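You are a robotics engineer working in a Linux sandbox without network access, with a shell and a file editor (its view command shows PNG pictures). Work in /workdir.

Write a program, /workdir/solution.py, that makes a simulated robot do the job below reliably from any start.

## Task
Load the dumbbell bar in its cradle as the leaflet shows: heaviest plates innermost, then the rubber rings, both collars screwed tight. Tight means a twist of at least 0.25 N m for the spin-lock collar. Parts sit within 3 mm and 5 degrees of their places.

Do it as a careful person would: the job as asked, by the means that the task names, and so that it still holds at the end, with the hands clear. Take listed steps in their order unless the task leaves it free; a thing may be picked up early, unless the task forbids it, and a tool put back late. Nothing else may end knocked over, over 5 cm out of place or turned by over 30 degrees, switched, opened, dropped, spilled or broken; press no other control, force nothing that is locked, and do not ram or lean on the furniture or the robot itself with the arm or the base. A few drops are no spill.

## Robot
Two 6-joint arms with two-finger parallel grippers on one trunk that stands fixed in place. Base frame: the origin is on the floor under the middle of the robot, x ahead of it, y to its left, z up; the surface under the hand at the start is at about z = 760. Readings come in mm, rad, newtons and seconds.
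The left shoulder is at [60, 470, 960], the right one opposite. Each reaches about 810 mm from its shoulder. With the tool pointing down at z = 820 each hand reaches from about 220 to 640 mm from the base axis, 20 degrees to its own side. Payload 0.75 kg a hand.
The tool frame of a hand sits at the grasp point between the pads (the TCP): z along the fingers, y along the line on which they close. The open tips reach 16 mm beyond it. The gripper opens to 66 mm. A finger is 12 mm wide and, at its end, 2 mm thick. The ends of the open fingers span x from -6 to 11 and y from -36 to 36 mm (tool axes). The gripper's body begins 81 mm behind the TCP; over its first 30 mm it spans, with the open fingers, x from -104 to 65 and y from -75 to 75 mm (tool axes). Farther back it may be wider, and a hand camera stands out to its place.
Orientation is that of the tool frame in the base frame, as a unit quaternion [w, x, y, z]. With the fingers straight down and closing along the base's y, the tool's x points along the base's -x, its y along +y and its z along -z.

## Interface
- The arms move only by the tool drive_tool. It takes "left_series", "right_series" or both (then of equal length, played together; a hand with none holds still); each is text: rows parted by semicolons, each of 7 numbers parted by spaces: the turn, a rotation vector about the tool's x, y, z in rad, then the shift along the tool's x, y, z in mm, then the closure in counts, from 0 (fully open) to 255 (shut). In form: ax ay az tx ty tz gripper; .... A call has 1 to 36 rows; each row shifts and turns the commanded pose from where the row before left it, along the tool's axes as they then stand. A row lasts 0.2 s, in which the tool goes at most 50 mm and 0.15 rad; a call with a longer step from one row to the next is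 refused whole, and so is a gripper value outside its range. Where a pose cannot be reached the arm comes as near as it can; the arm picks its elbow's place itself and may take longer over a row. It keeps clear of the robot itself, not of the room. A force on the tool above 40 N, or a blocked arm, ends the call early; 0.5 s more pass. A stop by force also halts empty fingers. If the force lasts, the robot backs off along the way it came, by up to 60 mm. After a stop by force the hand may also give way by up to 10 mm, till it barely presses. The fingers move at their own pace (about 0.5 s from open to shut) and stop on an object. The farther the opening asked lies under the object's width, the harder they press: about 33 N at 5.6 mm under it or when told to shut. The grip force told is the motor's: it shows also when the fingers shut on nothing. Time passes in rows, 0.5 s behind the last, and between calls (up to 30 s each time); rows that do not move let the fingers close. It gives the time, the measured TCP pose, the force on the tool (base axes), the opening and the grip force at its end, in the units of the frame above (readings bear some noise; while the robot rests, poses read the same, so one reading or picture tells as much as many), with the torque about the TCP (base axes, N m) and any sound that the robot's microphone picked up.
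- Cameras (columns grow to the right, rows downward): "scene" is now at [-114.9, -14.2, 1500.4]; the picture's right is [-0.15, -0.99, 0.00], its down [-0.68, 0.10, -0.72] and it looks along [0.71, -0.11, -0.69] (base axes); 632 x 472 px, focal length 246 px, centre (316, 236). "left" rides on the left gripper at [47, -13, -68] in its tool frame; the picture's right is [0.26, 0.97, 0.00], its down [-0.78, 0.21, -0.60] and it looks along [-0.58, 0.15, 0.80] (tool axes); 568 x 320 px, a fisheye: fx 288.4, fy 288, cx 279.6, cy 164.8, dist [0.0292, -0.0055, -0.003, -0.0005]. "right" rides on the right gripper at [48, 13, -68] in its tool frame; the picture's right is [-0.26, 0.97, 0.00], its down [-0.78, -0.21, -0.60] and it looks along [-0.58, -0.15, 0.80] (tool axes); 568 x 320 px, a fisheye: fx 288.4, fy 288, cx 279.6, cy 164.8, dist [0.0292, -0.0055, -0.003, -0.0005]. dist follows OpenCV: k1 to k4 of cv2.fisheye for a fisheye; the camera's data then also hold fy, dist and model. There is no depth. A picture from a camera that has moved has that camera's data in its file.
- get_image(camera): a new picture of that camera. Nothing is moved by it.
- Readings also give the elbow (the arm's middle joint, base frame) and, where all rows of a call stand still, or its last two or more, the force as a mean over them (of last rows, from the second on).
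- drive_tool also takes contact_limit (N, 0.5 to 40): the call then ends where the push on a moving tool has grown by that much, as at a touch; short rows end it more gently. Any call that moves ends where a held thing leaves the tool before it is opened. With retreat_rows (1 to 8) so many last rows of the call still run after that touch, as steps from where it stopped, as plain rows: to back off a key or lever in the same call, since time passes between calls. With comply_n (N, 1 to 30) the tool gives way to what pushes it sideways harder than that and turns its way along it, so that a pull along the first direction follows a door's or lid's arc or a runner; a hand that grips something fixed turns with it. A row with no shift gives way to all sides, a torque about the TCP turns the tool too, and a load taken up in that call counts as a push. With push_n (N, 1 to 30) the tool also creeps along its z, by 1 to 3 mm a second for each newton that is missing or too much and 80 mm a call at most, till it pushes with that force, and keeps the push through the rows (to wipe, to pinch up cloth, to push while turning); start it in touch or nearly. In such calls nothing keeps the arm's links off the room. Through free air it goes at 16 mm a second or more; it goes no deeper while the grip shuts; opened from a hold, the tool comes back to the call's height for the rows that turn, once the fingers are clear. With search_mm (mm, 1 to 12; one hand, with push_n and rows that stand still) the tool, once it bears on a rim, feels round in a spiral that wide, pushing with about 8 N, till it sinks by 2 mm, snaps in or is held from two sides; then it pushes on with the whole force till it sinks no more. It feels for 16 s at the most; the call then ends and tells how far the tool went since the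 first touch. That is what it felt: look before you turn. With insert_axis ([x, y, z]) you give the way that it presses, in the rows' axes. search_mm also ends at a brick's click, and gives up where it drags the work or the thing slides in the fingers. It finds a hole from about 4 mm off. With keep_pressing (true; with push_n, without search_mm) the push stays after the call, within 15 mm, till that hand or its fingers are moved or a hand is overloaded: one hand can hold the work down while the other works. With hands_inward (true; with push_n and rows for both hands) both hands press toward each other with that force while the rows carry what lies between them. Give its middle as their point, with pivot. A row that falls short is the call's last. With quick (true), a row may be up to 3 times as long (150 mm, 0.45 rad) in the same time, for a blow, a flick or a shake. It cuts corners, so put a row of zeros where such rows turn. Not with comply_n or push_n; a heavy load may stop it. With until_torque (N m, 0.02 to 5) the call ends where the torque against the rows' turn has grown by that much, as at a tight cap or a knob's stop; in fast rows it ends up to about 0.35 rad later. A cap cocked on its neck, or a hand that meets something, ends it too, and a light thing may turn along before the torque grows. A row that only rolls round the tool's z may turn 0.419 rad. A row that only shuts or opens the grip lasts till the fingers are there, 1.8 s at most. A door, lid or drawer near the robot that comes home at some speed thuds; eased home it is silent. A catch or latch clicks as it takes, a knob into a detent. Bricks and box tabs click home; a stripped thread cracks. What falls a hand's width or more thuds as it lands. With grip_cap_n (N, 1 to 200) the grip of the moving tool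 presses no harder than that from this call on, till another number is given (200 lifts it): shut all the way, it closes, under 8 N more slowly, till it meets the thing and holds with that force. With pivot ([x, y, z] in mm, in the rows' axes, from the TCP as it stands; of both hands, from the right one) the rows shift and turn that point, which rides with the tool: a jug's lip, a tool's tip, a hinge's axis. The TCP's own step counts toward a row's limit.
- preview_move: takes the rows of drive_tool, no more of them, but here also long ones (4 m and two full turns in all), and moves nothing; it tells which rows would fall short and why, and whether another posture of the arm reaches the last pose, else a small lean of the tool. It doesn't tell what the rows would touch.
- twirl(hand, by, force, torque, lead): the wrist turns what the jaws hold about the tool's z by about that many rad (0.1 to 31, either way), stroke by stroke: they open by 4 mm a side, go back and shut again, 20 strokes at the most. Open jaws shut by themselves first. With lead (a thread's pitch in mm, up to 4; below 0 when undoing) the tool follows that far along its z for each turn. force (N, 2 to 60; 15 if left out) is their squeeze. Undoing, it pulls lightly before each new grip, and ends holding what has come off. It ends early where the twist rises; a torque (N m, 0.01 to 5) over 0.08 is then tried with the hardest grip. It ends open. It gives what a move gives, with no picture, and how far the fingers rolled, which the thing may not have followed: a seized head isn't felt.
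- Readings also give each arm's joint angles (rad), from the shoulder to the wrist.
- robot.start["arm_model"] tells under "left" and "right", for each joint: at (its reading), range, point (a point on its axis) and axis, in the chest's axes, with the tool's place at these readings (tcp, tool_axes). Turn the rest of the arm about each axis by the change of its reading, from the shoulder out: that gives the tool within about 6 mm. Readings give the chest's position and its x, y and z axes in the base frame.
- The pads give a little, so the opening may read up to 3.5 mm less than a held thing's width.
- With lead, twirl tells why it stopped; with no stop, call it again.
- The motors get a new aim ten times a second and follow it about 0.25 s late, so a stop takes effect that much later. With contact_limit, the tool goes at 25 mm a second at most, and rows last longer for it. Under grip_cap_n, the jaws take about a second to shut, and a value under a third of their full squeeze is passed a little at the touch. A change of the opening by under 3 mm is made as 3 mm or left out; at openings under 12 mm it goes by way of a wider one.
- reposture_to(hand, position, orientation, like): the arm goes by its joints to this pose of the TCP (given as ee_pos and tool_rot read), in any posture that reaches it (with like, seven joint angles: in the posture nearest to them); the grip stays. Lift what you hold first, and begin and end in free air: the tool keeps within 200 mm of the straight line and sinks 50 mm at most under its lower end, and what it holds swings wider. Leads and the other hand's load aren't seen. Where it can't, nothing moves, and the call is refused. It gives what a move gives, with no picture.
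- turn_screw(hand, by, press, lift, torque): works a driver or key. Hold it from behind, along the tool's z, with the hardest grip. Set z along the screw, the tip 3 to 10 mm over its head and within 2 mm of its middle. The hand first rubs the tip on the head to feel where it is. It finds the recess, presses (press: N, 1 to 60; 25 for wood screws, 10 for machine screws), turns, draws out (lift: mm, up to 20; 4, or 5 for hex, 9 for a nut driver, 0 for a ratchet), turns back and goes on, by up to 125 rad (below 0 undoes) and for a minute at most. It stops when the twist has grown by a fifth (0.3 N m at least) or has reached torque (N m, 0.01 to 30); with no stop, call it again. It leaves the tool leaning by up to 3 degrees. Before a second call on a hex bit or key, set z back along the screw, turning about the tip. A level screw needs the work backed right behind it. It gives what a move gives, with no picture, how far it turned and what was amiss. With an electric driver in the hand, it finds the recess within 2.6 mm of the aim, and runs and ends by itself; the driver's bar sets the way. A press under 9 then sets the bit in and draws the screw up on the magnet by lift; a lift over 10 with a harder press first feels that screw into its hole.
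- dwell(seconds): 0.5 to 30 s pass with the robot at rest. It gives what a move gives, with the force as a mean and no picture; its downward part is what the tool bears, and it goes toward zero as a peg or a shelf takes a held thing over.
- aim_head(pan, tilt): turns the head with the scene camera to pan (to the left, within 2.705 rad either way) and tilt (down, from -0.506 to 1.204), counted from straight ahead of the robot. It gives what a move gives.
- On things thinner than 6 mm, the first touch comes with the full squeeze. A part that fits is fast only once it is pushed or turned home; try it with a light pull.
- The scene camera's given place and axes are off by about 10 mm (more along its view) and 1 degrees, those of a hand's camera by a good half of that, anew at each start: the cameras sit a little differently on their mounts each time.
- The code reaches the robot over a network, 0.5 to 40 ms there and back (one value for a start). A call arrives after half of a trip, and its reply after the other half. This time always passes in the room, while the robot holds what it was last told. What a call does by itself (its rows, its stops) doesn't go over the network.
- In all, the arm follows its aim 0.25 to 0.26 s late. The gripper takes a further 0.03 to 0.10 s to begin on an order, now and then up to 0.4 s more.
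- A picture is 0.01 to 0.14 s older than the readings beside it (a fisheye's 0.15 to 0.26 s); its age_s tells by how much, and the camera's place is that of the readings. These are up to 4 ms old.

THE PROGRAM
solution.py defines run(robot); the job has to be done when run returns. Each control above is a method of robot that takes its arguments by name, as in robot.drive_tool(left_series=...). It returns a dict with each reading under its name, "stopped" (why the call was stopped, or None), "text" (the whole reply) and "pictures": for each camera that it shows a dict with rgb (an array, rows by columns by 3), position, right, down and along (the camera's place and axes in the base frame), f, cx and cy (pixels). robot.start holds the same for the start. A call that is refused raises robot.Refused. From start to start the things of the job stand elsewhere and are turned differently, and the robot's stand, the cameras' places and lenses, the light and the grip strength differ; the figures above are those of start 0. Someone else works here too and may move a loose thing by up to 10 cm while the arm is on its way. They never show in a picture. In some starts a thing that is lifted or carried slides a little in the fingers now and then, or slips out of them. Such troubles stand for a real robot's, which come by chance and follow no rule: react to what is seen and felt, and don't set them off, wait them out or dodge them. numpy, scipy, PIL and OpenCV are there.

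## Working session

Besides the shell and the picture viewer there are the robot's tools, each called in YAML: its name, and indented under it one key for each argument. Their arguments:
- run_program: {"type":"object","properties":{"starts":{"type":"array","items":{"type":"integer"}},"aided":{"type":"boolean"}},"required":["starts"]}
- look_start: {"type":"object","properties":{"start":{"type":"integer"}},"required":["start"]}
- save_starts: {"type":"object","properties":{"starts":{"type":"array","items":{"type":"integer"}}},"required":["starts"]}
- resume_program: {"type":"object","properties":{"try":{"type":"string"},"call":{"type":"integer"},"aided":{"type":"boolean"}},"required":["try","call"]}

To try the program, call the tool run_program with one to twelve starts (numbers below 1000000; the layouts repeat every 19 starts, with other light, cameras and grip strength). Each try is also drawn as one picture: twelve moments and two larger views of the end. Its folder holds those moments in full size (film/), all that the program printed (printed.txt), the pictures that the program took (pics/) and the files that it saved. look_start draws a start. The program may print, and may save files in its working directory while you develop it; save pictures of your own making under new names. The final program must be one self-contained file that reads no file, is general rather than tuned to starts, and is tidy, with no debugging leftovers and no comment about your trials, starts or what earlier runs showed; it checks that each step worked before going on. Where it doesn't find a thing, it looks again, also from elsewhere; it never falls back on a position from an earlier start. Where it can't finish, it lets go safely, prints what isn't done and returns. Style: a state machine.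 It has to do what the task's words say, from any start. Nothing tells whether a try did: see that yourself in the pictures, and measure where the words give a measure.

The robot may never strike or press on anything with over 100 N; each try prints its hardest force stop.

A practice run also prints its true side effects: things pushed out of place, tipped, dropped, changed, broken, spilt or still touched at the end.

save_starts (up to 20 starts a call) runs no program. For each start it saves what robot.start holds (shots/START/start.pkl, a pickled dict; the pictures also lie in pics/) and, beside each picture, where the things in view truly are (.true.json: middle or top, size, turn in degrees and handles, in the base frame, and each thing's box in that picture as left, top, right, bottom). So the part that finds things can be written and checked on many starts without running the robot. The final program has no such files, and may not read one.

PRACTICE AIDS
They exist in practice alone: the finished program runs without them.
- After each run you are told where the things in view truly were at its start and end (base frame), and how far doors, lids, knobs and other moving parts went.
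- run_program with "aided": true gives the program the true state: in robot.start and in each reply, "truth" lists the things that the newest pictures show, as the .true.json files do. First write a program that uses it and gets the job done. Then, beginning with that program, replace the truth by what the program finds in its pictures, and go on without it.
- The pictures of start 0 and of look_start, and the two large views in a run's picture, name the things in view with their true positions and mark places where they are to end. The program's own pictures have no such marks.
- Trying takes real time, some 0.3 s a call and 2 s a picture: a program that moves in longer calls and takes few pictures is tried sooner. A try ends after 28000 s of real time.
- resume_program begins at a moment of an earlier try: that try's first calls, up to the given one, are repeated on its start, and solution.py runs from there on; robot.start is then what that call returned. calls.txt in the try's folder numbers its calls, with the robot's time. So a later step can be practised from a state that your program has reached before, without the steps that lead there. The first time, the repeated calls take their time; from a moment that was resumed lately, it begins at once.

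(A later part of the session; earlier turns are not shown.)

```bash
cd /workdir; grep -v "      press" runs/017_start0/out.txt | cut -c1-260 | head -150
```

```text
== call 0 t=0 real=0 wake left 1 kg plate
   calib [(array([3.2, 4.2, 3.2]), '0.60/216 bla0.60'), (array([3.2, 4.2, 2.9]), '0.62/211 bla0.62'), (array([3.1, 4.4, 3.1]), '0.66/207 bla0.66')]
   calib [(array([ 0.3,  2.5, -7.6]), '0.67/233 bla0.67'), (array([ 0.2,  2.8, -7.2]), '0.67/229 bla0.67'), (array([ 0.2,  3. , -7. ]), '0.64/222 bla0.64')]
== call 16 t=17 real=17 survey left 1 kg plate
   survey [(array([561.2, 152.2, 850.8]), array([ 0.8, 57. ,  0. ]), {'red': array([380.1, 228.3, 833.9]), 'blue': array([382.4,  84. , 824.5]), 'yellow': array([382.3, 322.4, 813.7]), 'green': array([386.5, 134.6, 802.5]), 'black': array([382.3, 203.2, 793.5]
== call 18 t=19 real=22 sight_bar left 1 kg plate
   bar #20 NONE moved [-22.    5.1 -15.6] err [ 36.2 -15.8   0.8] ax [ 0.8 57.   0. ] slack [] true [] | 0.36/370 bla0.43 met0.53 rib0.23 thr0.19
!! TROUBLE the left end of the bar is not where it was | part [348, 235, 833] y87 t90 bar [525, 20, 850] y-90 t0 cradle [525, 20, 812] y-90 t0 holder [352, 212, 797] y-90 t0
== call 20 t=25 real=27 recover left 1 kg plate
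!! TROUBLE the left arm cannot reach [ 563.  215. 1020.] | part [348, 235, 833] y87 t90 bar [525, 20, 850] y-90 t0 cradle [525, 20, 812] y-90 t0 holder [352, 212, 797] y-90 t0
== call 22 t=29 real=29 recover left 1 kg plate
== call 25 t=34 real=32 survey left 1 kg plate
   survey [(array([562.7, 157.1, 850.9]), array([ 1.3, 57. ,  0. ]), {'red': array([382.1, 238.9, 834.3]), 'blue': array([381.2,  89.4, 826.3]), 'yellow': array([380.2, 328.3, 813.4]), 'green': array([386.5, 134.6, 802.5]), 'black': array([382.3, 203.2, 793.5]
== call 27 t=36 real=37 sight_bar left 1 kg plate
   bar #29 moved [-34.8  10.3  -0.3] err [ 2.9 -0.6  0.7] ax [ 3.1 56.9  2.5] slack [] true [] | 0.67/366 bla0.68 met0.38 rib0.83 thr0.68
== call 29 t=42 real=43 find left 1 kg plate
   find #31 moved [-31.3  -1.8  -1.7] err [ 2.8  2.1 -0.4] n [ 3.4 56.8  2.9] | 0.75/137 met0.75 red0.72
== call 31 t=47 real=47 grasp left 1 kg plate
   refine #33 moved [ 2.6 -6.4  5.7] err [ 5.4 -4.3  5.3] n [ 3.1 56.8  2.8] | 0.82/138 met0.82 red0.80
   refine #36 moved [-2.2  1.  -2.2] err [ 3.2 -3.3  3.2] n [ 3.2 56.9  2.5] | 0.89/148 met0.91 red0.85
== call 39 t=57 real=57 lift left 1 kg plate
   held #41 w=10.1 [18.6  0.1 39. ] n [ 0.2 -0.  -0.4] err [ 2.3 -2.8  3.4] | 0.75/168 met0.82 red0.71
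== call 41 t=59 real=60 carry left 1 kg plate
== call 45 t=66 real=70 aim left 1 kg plate
   held #46 w=10.1 [18.6  0.2 39.1] n [ 0. -0. -0.] err [ 0.4 -1.4  2.4] | 0.73/168 met0.80 red0.69
   bar #46 moved [-3.9 -0.5 -1.9] err [-0.9 -1.1 -1.3] ax [ 2.5 56.9  3. ] slack [] true [] | 0.96/101 met0.92 rib0.92 thr0.88
   held #48 w=10.1 [18.5  0.2 39. ] n [ 0. -0.  0.] err [ 0.6 -2.7  3. ] | 0.75/168 met0.84 red0.70
   bar #48 moved [ 1.3 -1.2  1.3] err [ 0.4 -2.3  0.1] ax [ 2.8 56.9  2.6] slack [] true [] | 0.91/196 met0.86 rib0.91 thr0.88
   held #50 w=10.1 [18.5  0.1 39.1] n [0.  0.  0.1] err [ 1.4 -2.5  2.8] | 0.67/168 met0.80 red0.60
   bar #50 moved [ 0.8 -0.2  0.7] err [ 1.2 -2.4  0.8] ax [ 2.6 56.9  2.8] slack [] true [] | 0.87/175 met0.77 rib0.88 thr0.81
== call 50 t=70 real=79 thread left 1 kg plate
== call 70 t=88 real=101 push left 1 kg plate
   bar #73 moved [-6.1  0.8 -5.4] err [-4.9 -1.6 -4.6] ax [ 2.4 56.9  1.9] slack [1.5] true [2.] | 0.89/221 met0.78 red0.97
== call 74 t=97 real=108 step_done left 1 kg plate
== call 75 t=101 real=111 sight_bar right 1 kg plate
   bar #77 moved [-27.7  13.3  -9.3] err [ 3.2  2.5 -8.3] ax [ -0.  -57.    1.2] slack [] true [] | 0.74/373 bla0.81 met0.62 rib0.65 thr0.84
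== call 77 t=105 real=115 find right 1 kg plate
   find #79 moved [-21.6   8.4   1.6] err [ 3.2 -5.5  1.5] n [  0.  -57.    1.7] | 0.72/153 met0.67 red0.74
== call 79 t=109 real=118 grasp right 1 kg plate
   refine #81 moved [6.1 6.3 5.2] err [9.3 0.8 6.7] n [ -0.  -57.    1.1] | 0.85/144 met0.92 red0.79
   refine #84 moved [-2.9 -2.7 -2.5] err [ 6.5 -1.9  4.1] n [ -2.6 -56.7   4.7] | 0.90/167 met0.82 red0.91
== call 89 t=121 real=130 lift right 1 kg plate
   held #91 w=10.1 [17.9  0.1 39.4] n [ 0.4  0.  -0.1] err [4.4 2.3 3.7] | 0.81/182 met0.87 red0.77
== call 91 t=123 real=134 carry right 1 kg plate
== call 95 t=130 real=143 aim right 1 kg plate
   held #96 w=10.1 [17.9  0.1 39.4] n [ 0.  0. -0.] err [2.2 1.4 2.9] | 0.81/182 met0.91 red0.76
   bar #96 moved [-0.9 -1.  10. ] err [2.3 1.5 1.7] ax [ -0.1 -57.    1.9] slack [] true [] | 0.72/208 met0.83 rib0.65 thr0.70
   held #98 w=10.1 [17.8  0.1 39.4] n [-0. -0. -0.] err [2.9 1.7 3.7] | 0.80/182 met0.91 red0.75
   bar #98 moved [ 1.4 -0.4  1.2] err [3.7 1.1 2.9] ax [ -0.3 -57.    1.5] slack [] true [] | 0.82/230 met0.85 rib0.82 thr0.71
   held #100 w=10.1 [17.8  0.1 39.4] n [-0. -0. -0.] err [2.  1.8 3.5] | 0.79/182 met0.91 red0.74
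   bar #100 moved [-0.9  0.7 -0.2] err [2.8 1.8 2.7] ax [ -0.2 -57.    1.6] slack [] true [] | 0.85/236 met0.90 rib0.83 thr0.75
== call 103 t=137 real=157 thread right 1 kg plate
== call 121 t=154 real=187 push right 1 kg plate
   bar #124 moved [-9.3  0.5 -6.7] err [-5.5  2.3 -4. ] ax [  1.  -57.    1.6] slack [1.1] true [1.] | 0.91/231 met0.82 red0.98
== call 125 t=163 real=196 step_done right 1 kg plate
== call 126 t=167 real=199 sight_bar left 0.75 kg plate
   bar #128 moved [4.4 2.4 4.8] err [0.5 0.8 0.2] ax [ 3.7 56.9  0.8] slack [3.7] true [2.] | 0.71/366 bla0.57 met0.81 red0.80 rib0.45 thr0.76
== call 128 t=171 real=204 find left 0.75 kg plate
   find #130 moved [-27.2   6.7   0.2] err [ 5.  -1.   1.5] n [ 3.3 56.9  1.1] | 0.77/133 blu0.65 met0.91
== call 130 t=175 real=209 grasp left 0.75 kg plate
   refine #132 moved [ 0.  -4.2  4.1] err [ 5.  -5.1  5.5] n [ 3.1 56.9  2.4] | 0.82/139 blu0.81 met0.81
   refine #135 moved [-3.5  1.5 -2. ] err [ 1.5 -3.7  3.6] n [ 3.2 56.8  2.7] | 0.89/146 blu0.85 met0.91
== call 137 t=183 real=218 lift left 0.75 kg plate
   held #139 w=10.1 [17.   0.2 33.8] n [ 0.  -0.  -0.4] err [ 1.3 -2.9  3.4] | 0.69/164 blu0.66 met0.73
== call 139 t=184 real=223 carry left 0.75 kg plate
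== call 143 t=192 real=235 aim left 0.75 kg plate
   held #144 w=10.1 [16.9  0.2 33.9] n [ 0.2 -0.   0. ] err [ 0.6 -2.   2.1] | 0.72/164 blu0.68 met0.78
   bar #144 moved [-0.8 -2.9 -2. ] err [-0.3 -2.1 -1.8] ax [ 3.6 56.8  2.7] slack [3.3] true [2.] | 0.81/140 met0.90 red0.91 rib0.56 thr0.82
   held #146 w=10.1 [16.9  0.2 34. ] n [-0. -0. -0.] err [ 1.  -1.9  1.9] | 0.72/164 blu0.68 met0.78
   bar #146 moved [ 1.2 -0.4  2.3] err [ 0.8 -2.5  0.5] ax [ 3.4 56.8  2.9] slack [3.] true [2.] | 0.78/198 met0.74 red0.75 rib0.73 thr0.76
   held #150 w=10.1 [16.9  0.2 34. ] n [-0.  0.  0.] err [ 0.8 -2.4  2.3] | 0.69/163 blu0.65 met0.78
   bar #150 moved [0.4 0.3 1.2] err [ 1.3 -2.3  1.6] ax [ 2.8 56.8  3.2] slack [2.2] true [2.] | 0.82/173 met0.73 red0.80 rib0.80 thr0.74
== call 152 t=200 real=252 thread left 0.75 kg plate
== call 166 t=213 real=275 push left 0.75 kg plate
   bar #169 moved [-4.3  1.4 -5.5] err [-3.  -0.9 -3.8] ax [ 2.8 56.9  2. ] slack [-1.  26.3] true [ 2. 28.] | 0.93/252 blu0.98 met0.85 red0.90
   bar #181 moved [-0.5  0.   0. ] err [-3.6 -0.8 -3.8] ax [ 2.6 56.9  1.6] slack [-1.   0.9] true [2. 2.] | 0.94/272 blu0.97 met0.85 red0.95
== call 182 t=232 real=300 step_done left 0.75 kg plate
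== call 183 t=236 real=303 sight_bar right 0.75 kg plate
   bar #185 moved [ 6.4 -1.9  3.1] err [ 0.9  0.5 -0.9] ax [ -0.5 -56.9   2.5] slack [4.8] true [1.] | 0.79/385 bla0.74 met0.57 red0.95 rib0.63 thr0.95
== call 185 t=240 real=308 push right 0.75 kg plate
   bar #188 moved [-6.4  3.1 -4.1] err [-5.5  3.5 -5. ] ax [  1.2 -57.    1.4] slack [2.3] true [1.] | 0.90/232 met0.80 red0.97
   bar #195 moved [-0.4 -0.2  0.9] err [-5.9  3.4 -4.2] ax [  1.2 -57.    1.4] slack [1.5] true [0.] | 0.90/219 met0.80 red0.97
== call 196 t=254 real=325 find right 0.75 kg plate
   find #198 moved [-23.1   5.8   4.9] err [ 5.5 -4.2  3.2] n [  0.1 -57.    1. ] | 0.84/138 blu0.80 met0.86
== call 198 t=258 real=330 grasp right 0.75 kg plate
   refine #200 moved [2.4 6.  3.5] err [7.8 1.8 6.7] n [ -0.1 -57.    0.6] | 0.84/143 blu0.80 met0.87
   refine #203 moved [-3.3  1.1 -2.4] err [4.5 2.9 4.3] n [  0.2 -57.    0.8] | 0.86/164 blu0.85 met0.82
== call 205 t=266 real=340 lift right 0.75 kg plate
   held #207 w=10.1 [17.6  0.1 34.5] n [ 0.3  0.  -0.1] err [3.4 2.7 4.8] | 0.76/176 blu0.71 met0.87
== call 207 t=268 real=345 carry right 0.75 kg plate
== call 211 t=275 real=358 aim right 0.75 kg plate
   held #212 w=10.1 [17.6  0.1 34.5] n [ 0.2  0.  -0. ] err [3.  1.3 2.7] | 0.79/175 blu0.74 met0.87
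   bar #212 moved [8.  2.4 6.2] err [2.1 5.8 2. ] ax [ -1.5 -56.9   2.5] slack [3.] true [0.] | 0.66/241 met0.60 red0.87 rib0.55 thr0.73
   held #214 w=10.1 [17.3  0.  34.6] n [-0.1 -0.   0. ] err [3.5 2.  2.7] | 0.75/176 blu0.69 met0.87
   bar #214 moved [ 1.1 -3.5  0.2] err [3.1 2.3 2.2] ax [  0.3 -57.    1.1] slack [2.2] true [0.] | 0.82/216 met0.88 red0.85 rib0.71 thr0.84
   held #217 w=10.1 [17.4  0.  34.5] n [ 0.  0. -0.] err [2.9 1.5 2.8] | 0.75/175 blu0.67 met0.93
   bar #217 moved [-0.4 -0.4  0. ] err [2.8 1.9 2.3] ax [  0.1 -57.    1.2] slack [1.7] true [0.] | 0.81/218 met0.82 red0.80 rib0.73 thr0.83
== call 219 t=282 real=371 thread right 0.75 kg plate
== call 234 t=297 real=396 push right 0.75 kg plate
   bar #237 moved [-8.1  0.7 -6.4] err [-5.4  2.6 -4.2] ax [  1.2 -57.    1.6] slack [ 1.6 26.2] true [ 0. 27.] | 0.92/267 blu0.98 met0.80 red0.89
   bar #252 moved [-3.2 -0.8 -0.3] err [-5.   2.8 -4.5] ax [  0.9 -57.    1.2] slack [1.2 2.4] true [1. 1.] | 0.92/287 blu0.97 met0.79 red0.95
   bar #260 moved [0.1 0.3 0.6] err [-4.9  3.1 -3.9] ax [  0.5 -57.    1.2] slack [0.3 1.8] true [1. 1.] | 0.91/279 blu0.97 met0.78 red0.95
== call 261 t=326 real=451 step_done right 0.75 kg plate
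== call 262 t=330 real=454 sight_bar left 0.5 kg plate
   bar #264 moved [4.9 0.6 3. ] err [-0.3  0.8 -0.8] ax [ 4.1 56.8  1.3] slack [3.9 7.2] true [4. 7.] | 0.77/423 bla0.57 blu0.97 met0.93 red0.75 rib0.28 thr0.63
== call 264 t=333 real=459 push left 0.5 kg plate
   bar #267 moved [-3.4 -2.2 -3.4] err [-3.7 -1.5 -4.2] ax [ 3.6 56.9  1.5] slack [1.8 7.1] true [4. 7.] | 0.92/260 blu0.96 met0.82 red0.93
   bar #276 moved [-0.7  0.3  0.5] err [-4.4 -1.2 -3.7] ax [ 3.3 56.9  1.3] slack [1.  3.9] true [4. 4.] | 0.93/269 blu0.97 met0.83 red0.95
   bar #288 moved [-0.1  0.2 -0.6] err [-4.5 -1.1 -4.3] ax [ 3.4 56.9  1.5] slack [-2.   0.4] true [0. 0.] | 0.92/271 blu0.97 met0.80 red0.95
== call 289 t=360 real=511 find left 0.5 kg plate
   find #291 moved [-29.1   1.3  -0.2] err [ 3.1  2.6 -2.8] n [ 3.2 56.9  2.6] | 0.84/116 met0.84 yel0.80
== call 291 t=364 real=515 grasp left 0.5 kg plate
   refine #293 moved [ 3.1 -3.8  4.6] err [ 6.3 -1.2  1.9] n [ 3.5 56.8  2.6] | 0.85/144 met0.84 yel0.83
   refine #296 moved [-3.1  1.3 -1.2] err [3.1 0.1 0.7] n [ 3.9 56.8  2.4] | 0.88/146 met0.87 yel0.86
== call 300 t=374 real=528 lift left 0.5 kg plate
   held #302 w=10.1 [11.5  0.1 32.4] n [ 0.5 -0.  -0.1] err [ 1.6 -0.4  1.3] | 0.70/157 met0.58 yel0.73
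== call 302 t=376 real=533 carry left 0.5 kg plate
== call 306 t=384 real=546 aim left 0.5 kg plate
   held #307 w=10.1 [11.   0.2 32.2] n [-0.3 -0.  -0.4] err [ 0.6 -3.1  2.4] | 0.74/157 met0.75 yel0.72
   bar #307 moved [ 2.6 -1.7  3.7] err [-1.9 -2.7 -0.6] ax [ 4.1 56.8  3.3] slack [-2.   0.7] true [0. 0.] | 0.71/175 blu0.81 met0.76 rib0.59 thr0.69
   held #309 w=10.1 [11.1  0.2 32.3] n [0.1 0.  0.1] err [ 1.2 -2.6  2.5] | 0.73/158 met0.71 yel0.72
   bar #309 moved [ 1.6 -0.2  1.2] err [-0.3 -3.   0.7] ax [ 4.  56.8  3.1] slack [-2.   0.7] true [0. 0.] | 0.81/197 blu0.80 met0.78 rib0.76 thr0.76
   held #311 w=10.1 [11.2  0.3 32.2] n [ 0.2 -0.  -0.1] err [ 0.6 -3.3  2.7] | 0.64/156 met0.69 yel0.61
   bar #311 moved [ 0.8 -0.4  0.7] err [ 0.6 -3.4  1.3] ax [ 3.7 56.8  3.3] slack [-0.6  0.2] true [0. 0.] | 0.80/200 blu0.93 met0.72 rib0.75 thr0.70
== call 312 t=389 real=558 thread left 0.5 kg plate
== call 326 t=402 real=583 push left 0.5 kg plate
   bar #329 moved [-4.4  2.9 -5.2] err [-3.8 -0.5 -3.9] ax [ 3.4 56.9  1.8] slack [-2.4  1.7 22.5] true [ 0.  0. 24.] | 0.94/306 blu0.88 met0.86 red0.94 yel0.97
   bar #339 moved [-1.4  0.6  0.2] err [-5.2  0.  -3.7] ax [ 3.6 56.9  1.5] slack [-3.1 -0.4  1.4] true [0. 0. 1.] | 0.92/359 blu0.88 met0.84 red0.95 yel0.97
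== call 340 t=419 real=606 step_done left 0.5 kg plate
== call 341 t=424 real=609 sight_bar right 0.5 kg plate
   bar #343 moved [ 6.9 -2.4  2.4] err [ 2.   0.7 -1.4] ax [ -0.9 -56.9   2.3] slack [4.5 5.1] true [1. 1.] | 0.81/460 bla0.66 blu0.97 met0.61 red0.91 rib0.64 thr0.95
== call 343 t=427 real=615 push right 0.5 kg plate
   bar #346 moved [-6.3  3.  -2.7] err [-4.3  3.7 -4.2] ax [  0.5 -57.    1.1] slack [1.3 2.1] true [1. 1.] | 0.93/303 blu0.97 met0.80 red0.96
   bar #352 moved [-0.8 -0.5 -0.2] err [-5.1  3.1 -4.4] ax [  0.7 -57.    1.2] slack [0.6 2. ] true [1. 1.] | 0.91/278 blu0.97 met0.77 red0.95
== call 353 t=441 real=633 find right 0.5 kg plate
   find #355 moved [-20.9   9.7   1.9] err [ 2.9 -6.3 -2.2] n [ -0.2 -57.    1.2] | 0.84/118 met0.77 yel0.87
== call 355 t=444 real=637 grasp right 0.5 kg plate
   refine #357 moved [2.4 4.8 5.1] err [ 5.3 -1.5  2.8] n [  0.1 -57.    1.8] | 0.87/147 met0.86 yel0.84
   refine #360 moved [-0.5 -1.5 -2.4] err [ 4.9 -3.   0.4] n [ -1.7 -56.8   5. ] | 0.92/159 met0.85 yel0.92
== call 362 t=453 real=648 lift right 0.5 kg plate
   held #364 w=10.1 [12.3 -0.2 32. ] n [ 0.8  0.  -0.3] err [ 2.6 -0.1  0.9] | 0.83/169 met0.85 yel0.80
== call 364 t=454 real=653 carry right 0.5 kg plate
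== call 368 t=462 real=665 aim right 0.5 kg plate
   held #369 w=10.1 [11.9 -0.1 31.8] n [-0.2 -0.  -0.1] err [2.6 1.8 2.4] | 0.78/169 met0.79 yel0.76
   bar #369 moved [8.3 3.2 6. ] err [3.2 6.3 1.7] ax [ -2.4 -56.9   2.1] slack [0.6 3.3] true [1. 1.] | 0.66/196 blu0.86 met0.66 rib0.53 thr0.68
   held #371 w=10.1 [11.7 -0.1 31.9] n [-0.1 -0.   0.1] err [3.1 1.5 3.3] | 0.71/169 met0.71 yel0.69
   bar #371 moved [ 0.2 -4.1  1.1] err [3.4 2.2 2.8] ax [ -0.9 -57.    1.4] slack [0.6 1.3] true [1. 1.] | 0.78/196 blu0.74 met0.78 rib0.68 thr0.81
   held #373 w=10.1 [11.4  0.  32. ] n [-0.2 -0.   0.2] err [2.7 1.5 2.6] | 0.67/169 met0.81 yel0.60
   bar #373 moved [-0.1 -0.  -0.2] err [3.3 2.2 2.6] ax [ -0.7 -57.    1.3] slack [0.6 1.5] true [1. 1.] | 0.78/205 blu0.81 met0.91 rib0.70 thr0.67
== call 374 t=467 real=679 thread right 0.5 kg plate
```

View /workdir/runs/017_start0/film.png

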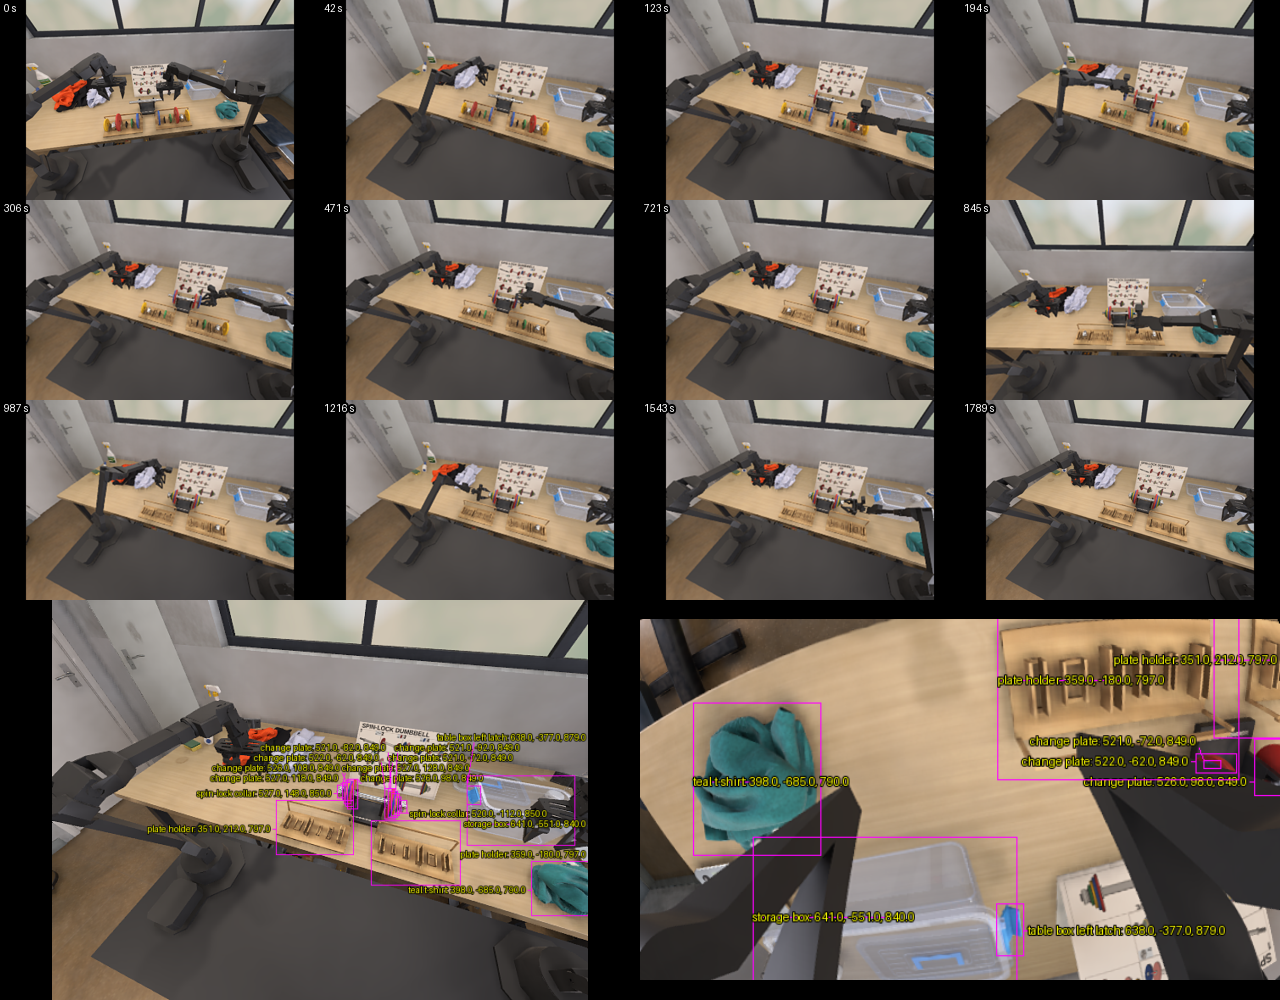

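```bash
cd /workdir && grep -v "      press" runs/017_start0/out.txt | cut -c1-230 | awk '/== call .*rubber ring/{f=1} f' | head -170
```

```text
== call 507 t=634 real=930 sight_bar left rubber ring
   bar #509 moved [4.1 1.  3.1] err [-0.4  0.7 -0.8] ax [ 3.8 56.9  0.7] slack [0.5 1.3 1.8 1.3] true [0. 0. 1. 1.] | 0.82/557 bla0.65 blu0.94 gre0.91 met0.90 red0.77 rib0.34 thr0.49 yel0.95
== call 509 t=638 real=936 find left rubber ring
   find #511 moved [-31.1 -13.1   1.7] err [2.3 1.1 1.2] n [ 3.3 56.9  0.8] | 0.75/86 bla0.91 met0.61
== call 511 t=643 real=940 grasp left rubber ring
   refine #513 moved [ 2.3 -6.5  1.7] err [ 4.6 -5.4  2.9] n [ 3.6 56.8  2.7] | 0.81/103 bla0.88 met0.70
   refine #516 moved [-3.9  0.4 -1. ] err [ 0.7 -5.1  1.9] n [ 3.4 56.8  2.9] | 0.85/121 bla0.94 met0.68
== call 518 t=651 real=949 lift left rubber ring
   held #520 w=4.3 [ 3.7  0.2 31.9] n [ 0.4 -0.  -0.3] err [ 0.8 -4.4  2.5] | 0.53/124 bla0.66 met0.33
== call 520 t=653 real=953 carry left rubber ring
== call 524 t=659 real=963 aim left rubber ring
   held #525 w=4.3 [ 3.7  0.1 31.7] n [-0.2 -0.  -0.3] err [ 0.1 -3.9  2.4] | 0.48/123 bla0.61 met0.30 ; 0.46/122 bla0.59 met0.28 ; 0.48/120 bla0.59 met0.32 ; 0.30/118 bla0.30 met0.28 ; 0.17/93 bla0.06 met0.27
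   bar #525 moved [-2.2 -3.7 -0.1] err [-2.6 -3.1 -0.9] ax [ 3.9 56.8  2.8] slack [0.5 1.7 1.8 1.4] true [0. 0. 1. 1.] | 0.78/243 blu0.40 gre0.94 met0.78 rib0.57 thr0.65 yel0.85
   held #527 w=4.3 [ 3.7  0.2 31.4] n [ 0.1 -0.  -0. ] err [-0.  -3.5  2.8] | 0.52/124 bla0.60 met0.39 ; 0.50/123 bla0.60 met0.35 ; 0.50/121 bla0.57 met0.39 ; 0.35/118 bla0.28 met0.40 ; 0.15/96 bla0.10 met0.20
   bar #527 moved [ 1.2 -0.4  1.6] err [-1.4 -3.4  0.6] ax [ 4.3 56.8  2.7] slack [0.5 1.3 1.6 1.8] true [0. 0. 1. 1.] | 0.86/260 blu0.86 gre0.90 met0.81 rib0.74 thr0.75 yel0.91
   held #533 w=4.3 [ 3.6  0.4 33.1] n [ 0.  -0.  -0.1] err [ 1.5 -3.3  1.2] | 0.54/123 bla0.60 met0.44
   bar #533 moved [ 0.8 -0.2  0.2] err [-0.6 -3.6  0.8] ax [ 4.  56.8  3.2] slack [0.5 0.8 1.6 1.4] true [0. 0. 1. 1.] | 0.87/240 blu0.91 gre0.82 met0.80 rib0.82 thr0.71 yel0.90
== call 534 t=671 real=986 thread left rubber ring
== call 548 t=684 real=1013 push left rubber ring
   bar #551 moved [-3.3  3.4 -4.3] err [-3.9 -0.2 -3.5] ax [ 3.3 56.9  1.8] slack [-3.  -1.1  0.4 -0.2 14.7] true [ 0.   0.   1.   1.  15.5] | 0.93/494 bla0.93 blu0.85 gre0.94 met0.87 red0.95 yel0.97
   bar #557 moved [-1.   0.1  0.3] err [-5.  -0.1 -3.2] ax [ 3.5 56.9  1.5] slack [-3.4 -1.1  0.8 -0.6  0.7] true [0.  0.  1.  1.  2.5] | 0.95/492 bla0.91 blu0.91 gre0.96 met0.87 red0.94 yel0.97
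== call 558 t=699 real=1032 step_done left rubber ring
== call 559 t=703 real=1035 sight_bar right rubber ring
   bar #561 moved [ 7.2 -4.5  1.6] err [ 2.2 -1.9 -2.6] ax [ -0.6 -57.    0.9] slack [1.7 2.  1.7 1.3] true [1. 1. 1. 1.] | 0.85/588 bla0.56 blu0.96 gre0.95 met0.86 red0.87 rib0.28 thr0.78 yel0.96
== call 561 t=707 real=1040 find right rubber ring
   find #563 NONE | 0.70/54 bla0.48 met0.80 ; 0.45/81 bla0.23 met0.54
   find #565 moved [-21.7  82.5   1.2] err [ 4.9 -3.3  0.7] n [ -5.2 -56.8  -0.1] | 0.76/35 bla0.70 met0.72 ; 0.36/86 bla0.09 met0.51
   find #567 moved [ 6.9  1.1 -3.9] err [11.8 -2.2 -3.1] n [ -1.3 -57.   -1.2] | 0.67/86 bla0.89 met0.51 ; 0.54/86 bla0.34 met0.63
   find #569 moved [-5.4  0.1  7.2] err [ 6.4 -2.1  4.1] n [ -1. -57.   1.] | 0.96/86 bla0.89 met0.95 ; 0.49/86 bla0.60 met0.40
!! TROUBLE the right rubber ring is not to be seen | part [355, -112, 794] y-164 t90 bar [523, 19, 850] y-91 t22 cradle [524, 20, 812] y-91 t0 holder [358, -181, 797] y-90 t0
== call 569 t=717 real=1052 recover right rubber ring
== call 571 t=721 real=1056 survey right rubber ring
   survey [(array([562.8, 153.8, 850.9]), array([ 1.8, 57. ,  0. ]), {'red': array([351.2, 231.7, 836.2]), 'blue': array([350.5,  93.3, 828.6]), 'yellow': array([351.1, 327.1, 816.7]), 'green': array([351.8, 138.5, 805.6]), 'black
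== call 573 t=723 real=1058 sight_bar right rubber ring
   bar #575 moved [-30.5  11.2  -4.8] err [ 2.6 -1.9 -3.9] ax [ -0.5 -57.    0.6] slack [1.7 2.1 1.5 1.4] true [1. 1. 1. 1.] | 0.85/490 bla0.74 blu0.90 gre0.93 met0.86 red0.88 rib0.34 thr0.81 yel0.90
== call 575 t=727 real=1064 find right rubber ring
   find #577 moved [ 0.7 -2.3 -2.6] err [ 7.1 -4.4  1.5] n [  0.1 -57.    0.4] | 0.71/86 bla0.91 met0.54 ; 0.47/86 bla0.29 met0.56
== call 577 t=732 real=1069 grasp right rubber ring
   refine #579 moved [5.3 8.3 1.5] err [12.4  3.9  2.9] n [  1.1 -57.    0.3] | 0.73/106 bla0.85 met0.58
   refine #582 moved [-1.5 -0.3 -2.1] err [10.9  3.6  0.9] n [  1.3 -57.   -0.2] | 0.77/126 bla0.83 met0.65
== call 586 t=743 real=1080 lift right rubber ring
   held #588 w=4.3 [ 8.9  0.3 24.6] n [0.4 0.  0.3] err [2.2 3.7 4.5] | 0.66/133 bla0.67 met0.61
!! TROUBLE the rubber ring has slid in the fingers | part [355, -112, 815] y115 t91 bar [523, 19, 850] y-91 t22 cradle [524, 20, 812] y-91 t0 holder [358, -181, 797] y-90 t0
== call 588 t=744 real=1084 recover right rubber ring
== call 588 t=744 real=1084 put_back right rubber ring
== call 625 t=774 real=1137 find right rubber ring
   find #627 moved [-2.2 -6.1 -0.2] err [ 6.8 -3.5  0.6] n [ -0.2 -57.    0.7] | 0.73/86 bla0.89 met0.60 ; 0.54/86 bla0.49 met0.54
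== call 627 t=776 real=1140 grasp right rubber ring
   refine #629 moved [2.4 7.3 3.3] err [9.2 3.8 3.9] n [  0.4 -57.    0.7] | 0.78/106 bla0.91 met0.61
   refine #632 moved [-3.4  0.6 -0.1] err [5.8 4.4 3.8] n [  0.1 -57.    0.5] | 0.77/126 bla0.91 met0.54
== call 634 t=785 real=1149 lift right rubber ring
   held #636 w=4.3 [ 6.5  0.2 30.2] n [ 0.2  0.  -0. ] err [2.7 4.3 4.1] | 0.69/131 bla0.71 met0.61
== call 636 t=786 real=1152 carry right rubber ring
== call 640 t=793 real=1163 aim right rubber ring
   held #641 w=4.3 [ 6.5  0.2 29.5] n [ 0.2  0.  -0.2] err [1.6 3.2 3.4] | 0.63/131 bla0.66 met0.54
   bar #641 moved [-0.5  4.4  4.6] err [2.1 2.5 0.7] ax [ -0.3 -57.    1.2] slack [1.7 2.1 1.8 1.5] true [1. 1. 1. 1.] | 0.75/237 gre0.95 met0.80 rib0.43 thr0.59 yel0.57
   held #643 w=4.3 [ 6.6  0.1 29.6] n [ 0.1  0.  -0. ] err [1.2 2.6 2.8] | 0.60/131 bla0.66 met0.47
   bar #643 moved [ 0.8 -0.2  1.5] err [2.8 2.3 2.2] ax [ -0.4 -57.    1.3] slack [1.7 2.1 2.  1.6] true [1. 1. 1. 1.] | 0.82/262 gre0.93 met0.83 rib0.47 thr0.75 yel0.93
   held #645 w=4.3 [ 6.6  0.2 29.4] n [-0.   0.  -0.2] err [1.  2.7 3.5] | 0.61/131 bla0.69 met0.47
!! TROUBLE the rubber ring has slid in the fingers | part [522, -136, 849] y0 t90 bar [523, 19, 850] y-91 t22 cradle [524, 20, 812] y-91 t0 holder [359, -180, 797] y-90 t0
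== call 645 t=797 real=1173 recover right rubber ring
== call 646 t=799 real=1176 put_back right rubber ring
== call 668 t=821 real=1210 find right rubber ring
   find #670 moved [-2.5 -7.8 -1.2] err [ 5.2 -4.4  2.6] n [  0.8 -57.    0.7] | 0.82/86 bla0.91 met0.72 ; 0.53/86 bla0.40 met0.58
== call 670 t=823 real=1213 grasp right rubber ring
   refine #672 moved [6.4 7.7 1.5] err [11.7  3.3  4.1] n [  0.4 -57.    1. ] | 0.74/105 bla0.89 met0.56
   refine #675 moved [-0.7  0.  -2.1] err [11.   3.3  2. ] n [  0.9 -57.    0.7] | 0.66/126 bla0.87 met0.35
== call 677 t=832 real=1222 lift right rubber ring
   held #679 w=4.3 [ 7.3 -0.1 30.3] n [0.6 0.  0.4] err [5.5 3.4 0.9] | 0.63/131 bla0.62 met0.60
== call 679 t=833 real=1226 carry right rubber ring
== call 683 t=840 real=1236 aim right rubber ring
   held #684 w=4.3 [ 7.4 -0.2 29.2] n [0.4 0.  0. ] err [4.1 2.3 0.5] | 0.62/134 bla0.61 met0.60
!! TROUBLE the rubber ring has slid in the fingers | part [518, -171, 857] y0 t92 bar [523, 19, 850] y-91 t22 cradle [524, 20, 812] y-91 t0 holder [359, -180, 797] y-90 t0
== call 684 t=840 real=1237 recover right rubber ring
== call 684 t=840 real=1237 put_back right rubber ring
== call 705 t=862 real=1271 find right rubber ring
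   find #707 moved [-2.8 -9.1 -0.7] err [ 6.2 -4.8  1.3] n [  0.5 -57.    1.4] | 0.79/86 bla0.89 met0.68 ; 0.49/86 bla0.31 met0.58 ; 0.58/86 bla0.29 met0.74
== call 707 t=864 real=1274 grasp right rubber ring
   refine #709 moved [0.3 9.1 4.1] err [6.5 4.3 5.4] n [  1.  -57.    0.8] | 0.75/108 bla0.91 met0.54
   refine #712 moved [-3.8  0.2 -1.1] err [2.7 4.5 4.3] n [  0.9 -57.    0.6] | 0.78/127 bla0.95 met0.51
== call 714 t=871 real=1283 lift right rubber ring
   held #716 w=4.3 [ 2.8  0.4 31.8] n [0.2 0.  0.5] err [2.8 4.3 4.1] | 0.66/128 bla0.66 met0.63
== call 716 t=873 real=1286 carry right rubber ring
== call 720 t=880 real=1296 aim right rubber ring
   held #721 w=4.3 [ 2.7  0.3 31.3] n [ 0.1 -0.  -0.3] err [1.7 2.8 3.6] | 0.64/129 bla0.63 met0.61
   bar #721 moved [-0.6 -0.1 -0.8] err [2.3 2.2 1.4] ax [ -0.2 -57.    1.3] slack [1.7 2.1 2.1 1.5] true [1. 1. 1. 1.] | 0.77/247 gre0.92 met0.80 rib0.47 thr0.67 yel0.64
   held #723 w=4.3 [ 2.7  0.3 31.5] n [-0.  -0.  -0.1] err [1.4 2.6 3.2] | 0.62/128 bla0.65 met0.54
   bar #723 moved [0.5 0.2 1.1] err [2.8 2.4 2.5] ax [ -0.4 -57.    1.1] slack [1.7 2.1 1.9 1.6] true [1. 1. 1. 1.] | 0.83/270 gre0.95 met0.79 rib0.60 thr0.73 yel0.93
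   held #725 w=4.3 [ 2.7  0.2 31.4] n [ 0.2  0.  -0.1] err [1.  2.  3.3] | 0.61/128 bla0.66 met0.51
   bar #725 moved [0.2 0.1 0.3] err [2.9 2.6 2.8] ax [ -0.7 -57.    1.1] slack [1.7 1.7 1.7 1.6] true [1. 1. 1. 1.] | 0.89/261 blu0.84 gre0.93 met0.93 rib0.71 thr0.70 yel0.92
== call 725 t=883 real=1305 thread right rubber ring
== call 735 t=894 real=1324 push right rubber ring
   bar #738 moved [-7.5 -0.7 -7.4] err [-4.5  1.9 -4.6] ax [  0.5 -57.    1.5] slack [-0.7  0.3  1.  -0.4 14.9] true [ 1.   1.   1.   1.  14.5] | 0.91/546 bla0.92 blu0.97 gre0.94 met0.70 red0.95 yel0.97
   bar #744 moved [-0.8  0.1  0.4] err [-5.3  2.  -4.2] ax [  0.7 -57.    1.4] slack [-1.2  0.7  1.3  0.4  1.3] true [1.  1.  1.  1.  0.5] | 0.89/521 bla0.96 blu0.97 gre0.96 met0.61 red0.95 yel0.96
== call 745 t=908 real=1342 step_done right rubber ring
== call 746 t=912 real=1346 sight_bar left collar
   bar #748 NONE moved [-25.3 -18.  -30. ] err [ 37.2 -13.2   0.9] ax [ 1.8 57.   0. ] slack [-3.4 -1.1  0.8 -0.6  0.7] true [0.  0.  1.  1.  2.5] | 0.43/495 bla0.25 blu0.49 gre0.06 met0.57 red0.44 rib0.21 thr0.48 yel0.22
!! TROUBLE the left end of the bar is not where it was | part [348, 281, 796] y-90 t90 bar [523, 19, 850] y-91 t22 cradle [524, 20, 812] y-91 t0 holder [351, 212, 797] y-90 t0
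== call 748 t=916 real=1351 recover left collar
== call 751 t=923 real=1356 survey left collar
   survey [(array([562.5, 154.5, 850.7]), array([ 1.7, 57. ,  0. ]), {'red': array([351.2, 231.7, 836.2]), 'blue': array([350.5,  93.3, 828.6]), 'yellow': array([351.1, 327.1, 816.7]), 'green': array([351.8, 138.5, 805.6]), 'black
== call 753 t=924 real=1358 sight_bar left collar
   bar #755 NONE moved [-24.1 -19.5 -30.5] err [ 36.9 -12.5   0.7] ax [ 1.7 57.   0. ] slack [-3.4 -1.1  0.8 -0.6  0.7] true [0.  0.  1.  1.  2.5] | 0.42/488 bla0.15 blu0.54 gre0.10 met0.54 red0.46 rib0.17 thr0.60 yel0.23
!! TROUBLE the left end of the bar is not where it was | part [348, 281, 796] y-90 t90 bar [523, 19, 850] y-91 t22 cradle [524, 20, 812] y-91 t0 holder [351, 212, 797] y-90 t0
== call 755 t=928 real=1363 recover left collar
== call 758 t=935 real=1368 survey left collar
   survey [(array([560.6, 157. , 851.1]), array([ 1., 57.,  0.]), {'red': array([351.2, 231.7, 836.2]), 'blue': array([350.5,  93.3, 828.6]), 'yellow': array([351.1, 327.1, 816.7]), 'green': array([351.8, 138.5, 805.6]), 'black': 
== call 760 t=936 real=1371 sight_bar left collar
   bar #762 moved [-32.5   6.  -10.6] err [ 2.5 -4.  -9.4] ax [ 4.  56.9  1. ] slack [-4.5 -2.4 -0.4  0.8  2.6] true [0.  0.  1.  1.  2.5] | 0.63/496 bla0.63 blu0.82 gre0.73 met0.68 red0.60 rib0.22 thr0.22 yel0.73
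== call 762 t=941 real=1376 find left collar
   find #764 NONE | 0.21/132 chr0.21 ; 0.21/132 chr0.21 ; 0.42/142 chr0.41 met0.38 ; 0.39/142 chr0.40 met0.23
   find #766 NONE | 0.22/132 chr0.22 ; 0.22/132 chr0.22 ; 0.37/143 chr0.38 met0.21 ; 0.43/141 chr0.40 met0.67
   find #768 moved [-33.4  86.9   4.3] err [0.9 9.2 4.8] n [ 2.1 56.9  1.4] | 0.58/132 chr0.58 ; 0.60/132 chr0.60 ; 0.26/102 chr0.26 ; 0.14/132 chr0.14 ; 0.50/143 chr0.48 met0.57 ; 0.51/143 chr0.49 met0.57
== call 768 t=948 real=1386 grasp left collar
   refine #770 moved [-2.7 -7.  -4.3] err [-1.8  2.2  0.5] n [ 3.4 56.9  1.5] | 0.66/142 chr0.64 met0.77
   refine #772 moved [-0.1 -3.4 -0.8] err [-1.9 -1.2 -0.3] n [ 3.7 56.9  0.8] | 0.68/150 chr0.64 met0.81
== call 776 t=958 real=1396 lift left collar
   held #778 w=49.7 [-2.7 -0.6  2.9] n [0.5 0.  0.8] err [-1.9 -2.  -1.1] | 0.82/121 chr0.80 met0.82
== call 778 t=959 real=1399 carry left collar
== call 782 t=966 real=1408 aim left collar
   held #783 w=49.7 [-2.7 -0.6  2.8] n [ 0.3 -0.2  0.5] err [-2.4 -2.1 -2.2] | 0.83/122 chr0.80 met0.86
   bar #783 moved [-8.5  4.7  6. ] err [-6.   0.7 -3.4] ax [ 2.8 56.9  1.8] slack [-5.3 -2.3  0.   0.9  1.9] true [0.  0.  1.  1.  2.5] | 0.93/253 bla0.69 blu0.90 gre0.90 met0.81 red0.94 yel0.94
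   held #785 w=49.7 [-2.7 -0.6  2.8] n [-0.1 -0.  -0.1] err [-1.4 -1.8 -1.2] | 0.87/122 chr0.85 met0.86
   bar #785 moved [ 1.2 -0.7  0.8] err [-4.8 -0.  -2.6] ax [ 2.7 56.9  1.3] slack [-5.4 -2.   0.4  0.2  0.6] true [0.  0.  1.  1.  2.5] | 0.97/329 bla0.81 blu0.93 gre0.96 met0.94 red0.91 yel0.94
   held #787 w=49.7 [-2.7 -0.6  2.8] n [0.  0.2 0.1] err [-2.2 -1.  -1.7] | 0.87/122 chr0.85 met0.86
   bar #787 moved [ 1.2 -1.   0.2] err [-3.5 -1.  -2.4] ax [ 3.  56.9  1.2] slack [-5.  -1.6  0.4  0.7 -0.2] true [0.  0.  1.  1.  2.5] | 0.98/306 bla0.86 blu0.95 gre0.94 met0.95 red0.90 yel0.95
== call 789 t=972 real=1420 thread left collar
== call 804 t=985 real=1445 sight_bar left collar
   bar #806 moved [3.4 3.2 0.6] err [-0.2  2.1 -1.8] ax [ 3.6 56.9  1.6] slack [-0.3  0.9  1.5  1.3  1.8  9.8] true [ 0.   0.   1.   1.   2.5 10. ] | 0.83/603 bla0.72 blu0.88 chr0.53 gre0.93 met0.92 red0.81 yel0.95
== call 806 t=986 real=1449 take_collar left collar
   bar #810 moved [-6.9 -6.7 -3.1] err [-7.  -4.6 -4.9] ax [ 1.6 57.   0.9] slack [-1.1  0.1  1.8  0.5  2.1 10.2] true [ 0.   0.   1.   1.   2.5 10. ] | 0.87/427 bla0.55 blu0.94 chr0.87 gre0.91 met0.66 red0.93 yel0.94
   bar #813 moved [-0.6 -0.1  0.5] err [-7.7 -4.7 -4.4] ax [ 1.7 57.   0.7] slack [-1.  -0.2  1.7  0.7  1.9 10.4] true [ 0.   0.   1.   1.   2.5 10. ] | 0.85/511 bla0.37 blu0.94 chr0.89 gre0.95 met0.64 red0.93 yel0.95
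== call 813 t=997 real=1460 screw left collar
   bar #819 moved [-0.8 -0.5  0.3] err [-8.5 -5.1 -4.1] ax [ 2.4 56.9  1.5] slack [-1.1  0.2  1.5  1.8  1.2 10.3] true [ 0.   0.   1.   1.   2.5 10. ] | 0.90/517 bla0.85 blu0.95 chr0.83 gre0.96 met0.79 red0.93 yel0.95
      roll #829 120 w=46.4 twist=0.07 lag=-12 F=[-6.5, 6.2, 1.9] | part [525, 159, 850] y179 t90 bar [523, 19, 850] y-91 t22 cradle [524, 20, 812] y-91 t0 holder [351, 212, 797] y-90 t0
      roll #840 120 w=46.4 twist=0.04 lag=-7 F=[-4.2, 6.7, 4.5] | part [525, 158, 850] y-1 t90 bar [523, 19, 850] y-91 t22 cradle [524, 20, 812] y-91 t0 holder [351, 212, 797] y-90 t0
      roll #851 120 w=46.4 twist=0.03 lag=-6 F=[-3.1, 4.6, 3.8] | part [525, 158, 850] y-1 t90 bar [523, 19, 850] y-91 t22 cradle [524, 20, 812] y-91 t0 holder [351, 212, 797] y-90 t0
   bar #859 moved [ 0.7 -0.2 -0.2] err [-7.8 -5.3 -4.3] ax [ 2.4 56.9  1.6] slack [-0.9  0.5  1.4  1.9  0.9  8.6] true [0.  0.  1.  1.  2.5 9. ] | 0.91/526 bla0.82 blu0.90 chr0.83 gre0.96 met0.84 red0.93 yel0.94
      roll #867 120 w=46.4 twist=0.09 lag=-5 F=[-2.1, 7.1, 3.4] | part [525, 157, 850] y179 t90 bar [523, 19, 850] y-91 t22 cradle [524, 20, 812] y-91 t0 holder [351, 212, 797] y-90 t0
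      roll #881 120 w=49.0 twist=0.09 lag=-2 F=[3.6, -1.0, 0.6] | part [525, 156, 850] y-1 t90 bar [523, 19, 850] y-91 t23 cradle [524, 20, 812] y-91 t0 holder [351, 212, 797] y-90 t0
      roll #893 120 w=46.4 twist=0.09 lag=-2 F=[-1.8, 4.4, 2.5] | part [525, 156, 850] y-1 t90 bar [523, 19, 850] y-91 t22 cradle [524, 20, 812] y-91 t0 holder [351, 212, 797] y-90 t0
   bar #901 moved [ 0.2 -0.1  0.2] err [-7.5 -5.4 -4.1] ax [ 2.6 56.9  1.5] slack [-1.1  0.3  1.1  1.5  0.7  6.7] true [0.  0.  1.  1.  2.5 7. ] | 0.94/515 bla0.83 blu0.95 chr0.85 gre0.94 met0.92 red0.94 yel0.95
      roll #909 120 w=46.4 twist=0.04 lag=1 F=[-3.6, 5.3, 1.8] | part [526, 155, 850] y179 t90 bar [523, 19, 850] y-91 t22 cradle [524, 20, 812] y-91 t0 holder [351, 212, 797] y-90 t0
      roll #922 120 w=46.4 twist=0.09 lag=-1 F=[-3.2, 5.0, 1.7] | part [526, 155, 850] y-1 t90 bar [523, 19, 850] y-91 t22 cradle [524, 20, 812] y-91 t0 holder [351, 212, 797] y-90 t0
      roll #936 120 w=46.4 twist=0.07 lag=-0 F=[-3.2, 4.9, 2.6] | part [526, 154, 850] y-1 t90 bar [523, 19, 850] y-91 t22 cradle [524, 20, 812] y-91 t0 holder [351, 212, 797] y-90 t0
   bar #944 moved [ 0.6  0.2 -0.2] err [-6.9 -5.2 -4.3] ax [ 2.7 56.9  1.6] slack [-1.1  0.2  1.1  1.3  0.8  5. ] true [0.  0.  1.  1.  2.5 5. ] | 0.93/509 bla0.81 blu0.92 chr0.79 gre0.96 met0.94 red0.93 yel0.95
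      roll #952 120 w=46.4 twist=0.11 lag=4 F=[-4.2, 5.4, 3.9] | part [526, 153, 850] y179 t90 bar [524, 19, 850] y-91 t22 cradle [524, 20, 812] y-91 t0 holder [351, 212, 797] y-90 t0
      roll #966 120 w=46.4 twist=0.09 lag=7 F=[-2.8, 5.3, 2.7] | part [526, 153, 850] y-1 t90 bar [524, 19, 850] y-91 t22 cradle [524, 20, 812] y-91 t0 holder [351, 212, 797] y-90 t0
      roll #979 120 w=46.4 twist=0.12 lag=1 F=[-3.8, 6.7, 4.1] | part [526, 152, 850] y-1 t90 bar [524, 19, 850] y-91 t22 cradle [524, 20, 812] y-91 t0 holder [351, 212, 797] y-90 t0
   bar #986 moved [ 1.  -0.6  0.1] err [-6.9 -5.7 -4.2] ax [ 2.9 56.9  1.5] slack [-0.9  0.5  1.3  1.6  1.   3.5] true [0.  0.  0.  0.  1.5 3. ] | 0.88/509 bla0.81 blu0.92 chr0.70 gre0.96 met0.86 red0.93 yel0.95
      roll #994 120 w=46.4 twist=0.08 lag=9 F=[-4.1, 7.3, 2.1] | part [527, 151, 850] y179 t90 bar [524, 19, 850] y-91 t22 cradle [524, 20, 812] y-91 t0 holder [351, 212, 797] y-90 t0
      roll #1004 120 w=46.4 twist=0.07 lag=9 F=[-4.2, 5.9, 1.9] | part [527, 151, 850] y-1 t90 bar [524, 19, 850] y-91 t22 cradle [524, 20, 812] y-91 t0 holder [351, 212, 797] y-90 t0
      roll #1017 120 w=46.4 twist=0.06 lag=6 F=[-0.6, 5.0, 2.0] | part [527, 150, 850] y-1 t90 bar [524, 19, 850] y-91 t22 cradle [524, 20, 812] y-91 t0 holder [351, 212, 797] y-90 t0
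   bar #1023 moved [ 0.3 -0.1 -0. ] err [-6.6 -4.8 -4.2] ax [ 3.  56.9  1.6] slack [-0.8  0.4  1.2  1.7  1.   1.7] true [0.  1.  1.  1.  2.5 2. ] | 0.92/470 bla0.80 blu0.91 chr0.75 gre0.96 met0.95 red0.93 yel0.94
      roll #1031 120 w=46.4 twist=0.12 lag=10 F=[-2.4, 4.9, 2.8] | part [527, 150, 850] y179 t90 bar [524, 18, 850] y-91 t22 cradle [524, 20, 812] y-91 t0 holder [351, 212, 797] y-90 t0
      roll #1042 120 w=46.4 twist=0.05 lag=3 F=[-2.9, 4.6, 2.9] | part [527, 149, 850] y-1 t90 bar [524, 18, 850] y-91 t22 cradle [524, 20, 812] y-91 t0 holder [351, 212, 797] y-90 t0
      roll #1052 120 w=46.4 twist=0.11 lag=-2 F=[0.2, 3.0, 1.7] | part [527, 148, 850] y-1 t90 bar [524, 18, 850] y-91 t22 cradle [524, 20, 812] y-91 t0 holder [351, 212, 797] y-90 t0
   bar #1060 moved [0.4 0.1 0.2] err [-6.2 -4.7 -4. ] ax [ 3.1 56.9  1.7] slack [-0.9  0.2  0.3  0.7 -0.5 -0.1] true [0.  0.  0.  0.  0.5 0. ] | 0.92/472 bla0.79 blu0.92 chr0.75 gre0.96 met0.94 red0.93 yel0.96
      roll #1063 20 w=46.4 twist=0.57 lag=-53 F=[-2.8, 2.0, -0.2] | part [527, 148, 850] y179 t90 bar [524, 18, 850] y-91 t23 cradle [524, 20, 812] y-91 t0 holder [351, 212, 797] y-90 t0
   bar #1066 moved [ 0.4 -0.3 -0.5] err [-5.9 -5.  -4.5] ax [ 3.2 56.9  1.5] slack [-1.1  0.1  0.4  1.  -0.6  0.1] true [0.  0.  0.  0.  0.5 0. ] | 0.91/517 bla0.80 blu0.94 chr0.78 gre0.95 met0.86 red0.93 yel0.95
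== call 1069 t=1353 real=2052 step_done left collar
== call 1070 t=1356 real=2055 sight_bar right collar
   bar #1072 moved [-32.6   6.8  -3.2] err [ 1.1 -2.1 -2. ] ax [ -1.3 -57.    0.5] slack [2.7 3.  2.2 1.6 1.1] true [0.  0.  0.  0.  0.5] | 0.82/553 bla0.87 blu0.93 gre0.94 met0.77 red0.93 rib0.31 thr0.59 yel0.94
== call 1072 t=1360 real=2061 find right collar
   find #1074 NONE | 0.39/132 chr0.39 ; 0.52/70 chr0.52 ; 0.13/102 chr0.13 ; 0.13/20 chr0.06 met0.20
   find #1076 moved [-26.6 -58.7   7.1] err [-1.  -7.6  7.6] n [  0.6 -57.    0.7] | 0.44/132 chr0.44 ; 0.60/59 chr0.60 ; 0.11/102 chr0.11 ; 0.24/34 chr0.18 met0.43
   find #1078 NONE | 0.56/141 chr0.53 met0.75 ; 0.54/139 chr0.52 met0.70 ; 0.19/132 chr0.19 ; 0.27/98 chr0.27
   find #1080 NONE | 0.52/134 chr0.53 met0.18 ; 0.48/72 chr0.48 ; 0.17/85 chr0.17 ; 0.31/29 chr0.19 met0.43
!! TROUBLE the right collar is not to be seen | part [356, -249, 796] y-89 t90 bar [524, 18, 850] y-91 t22 cradle [524, 20, 812] y-91 t0 holder [359, -180, 797] y-90 t0
== call 1080 t=1372 real=2075 recover right collar
```

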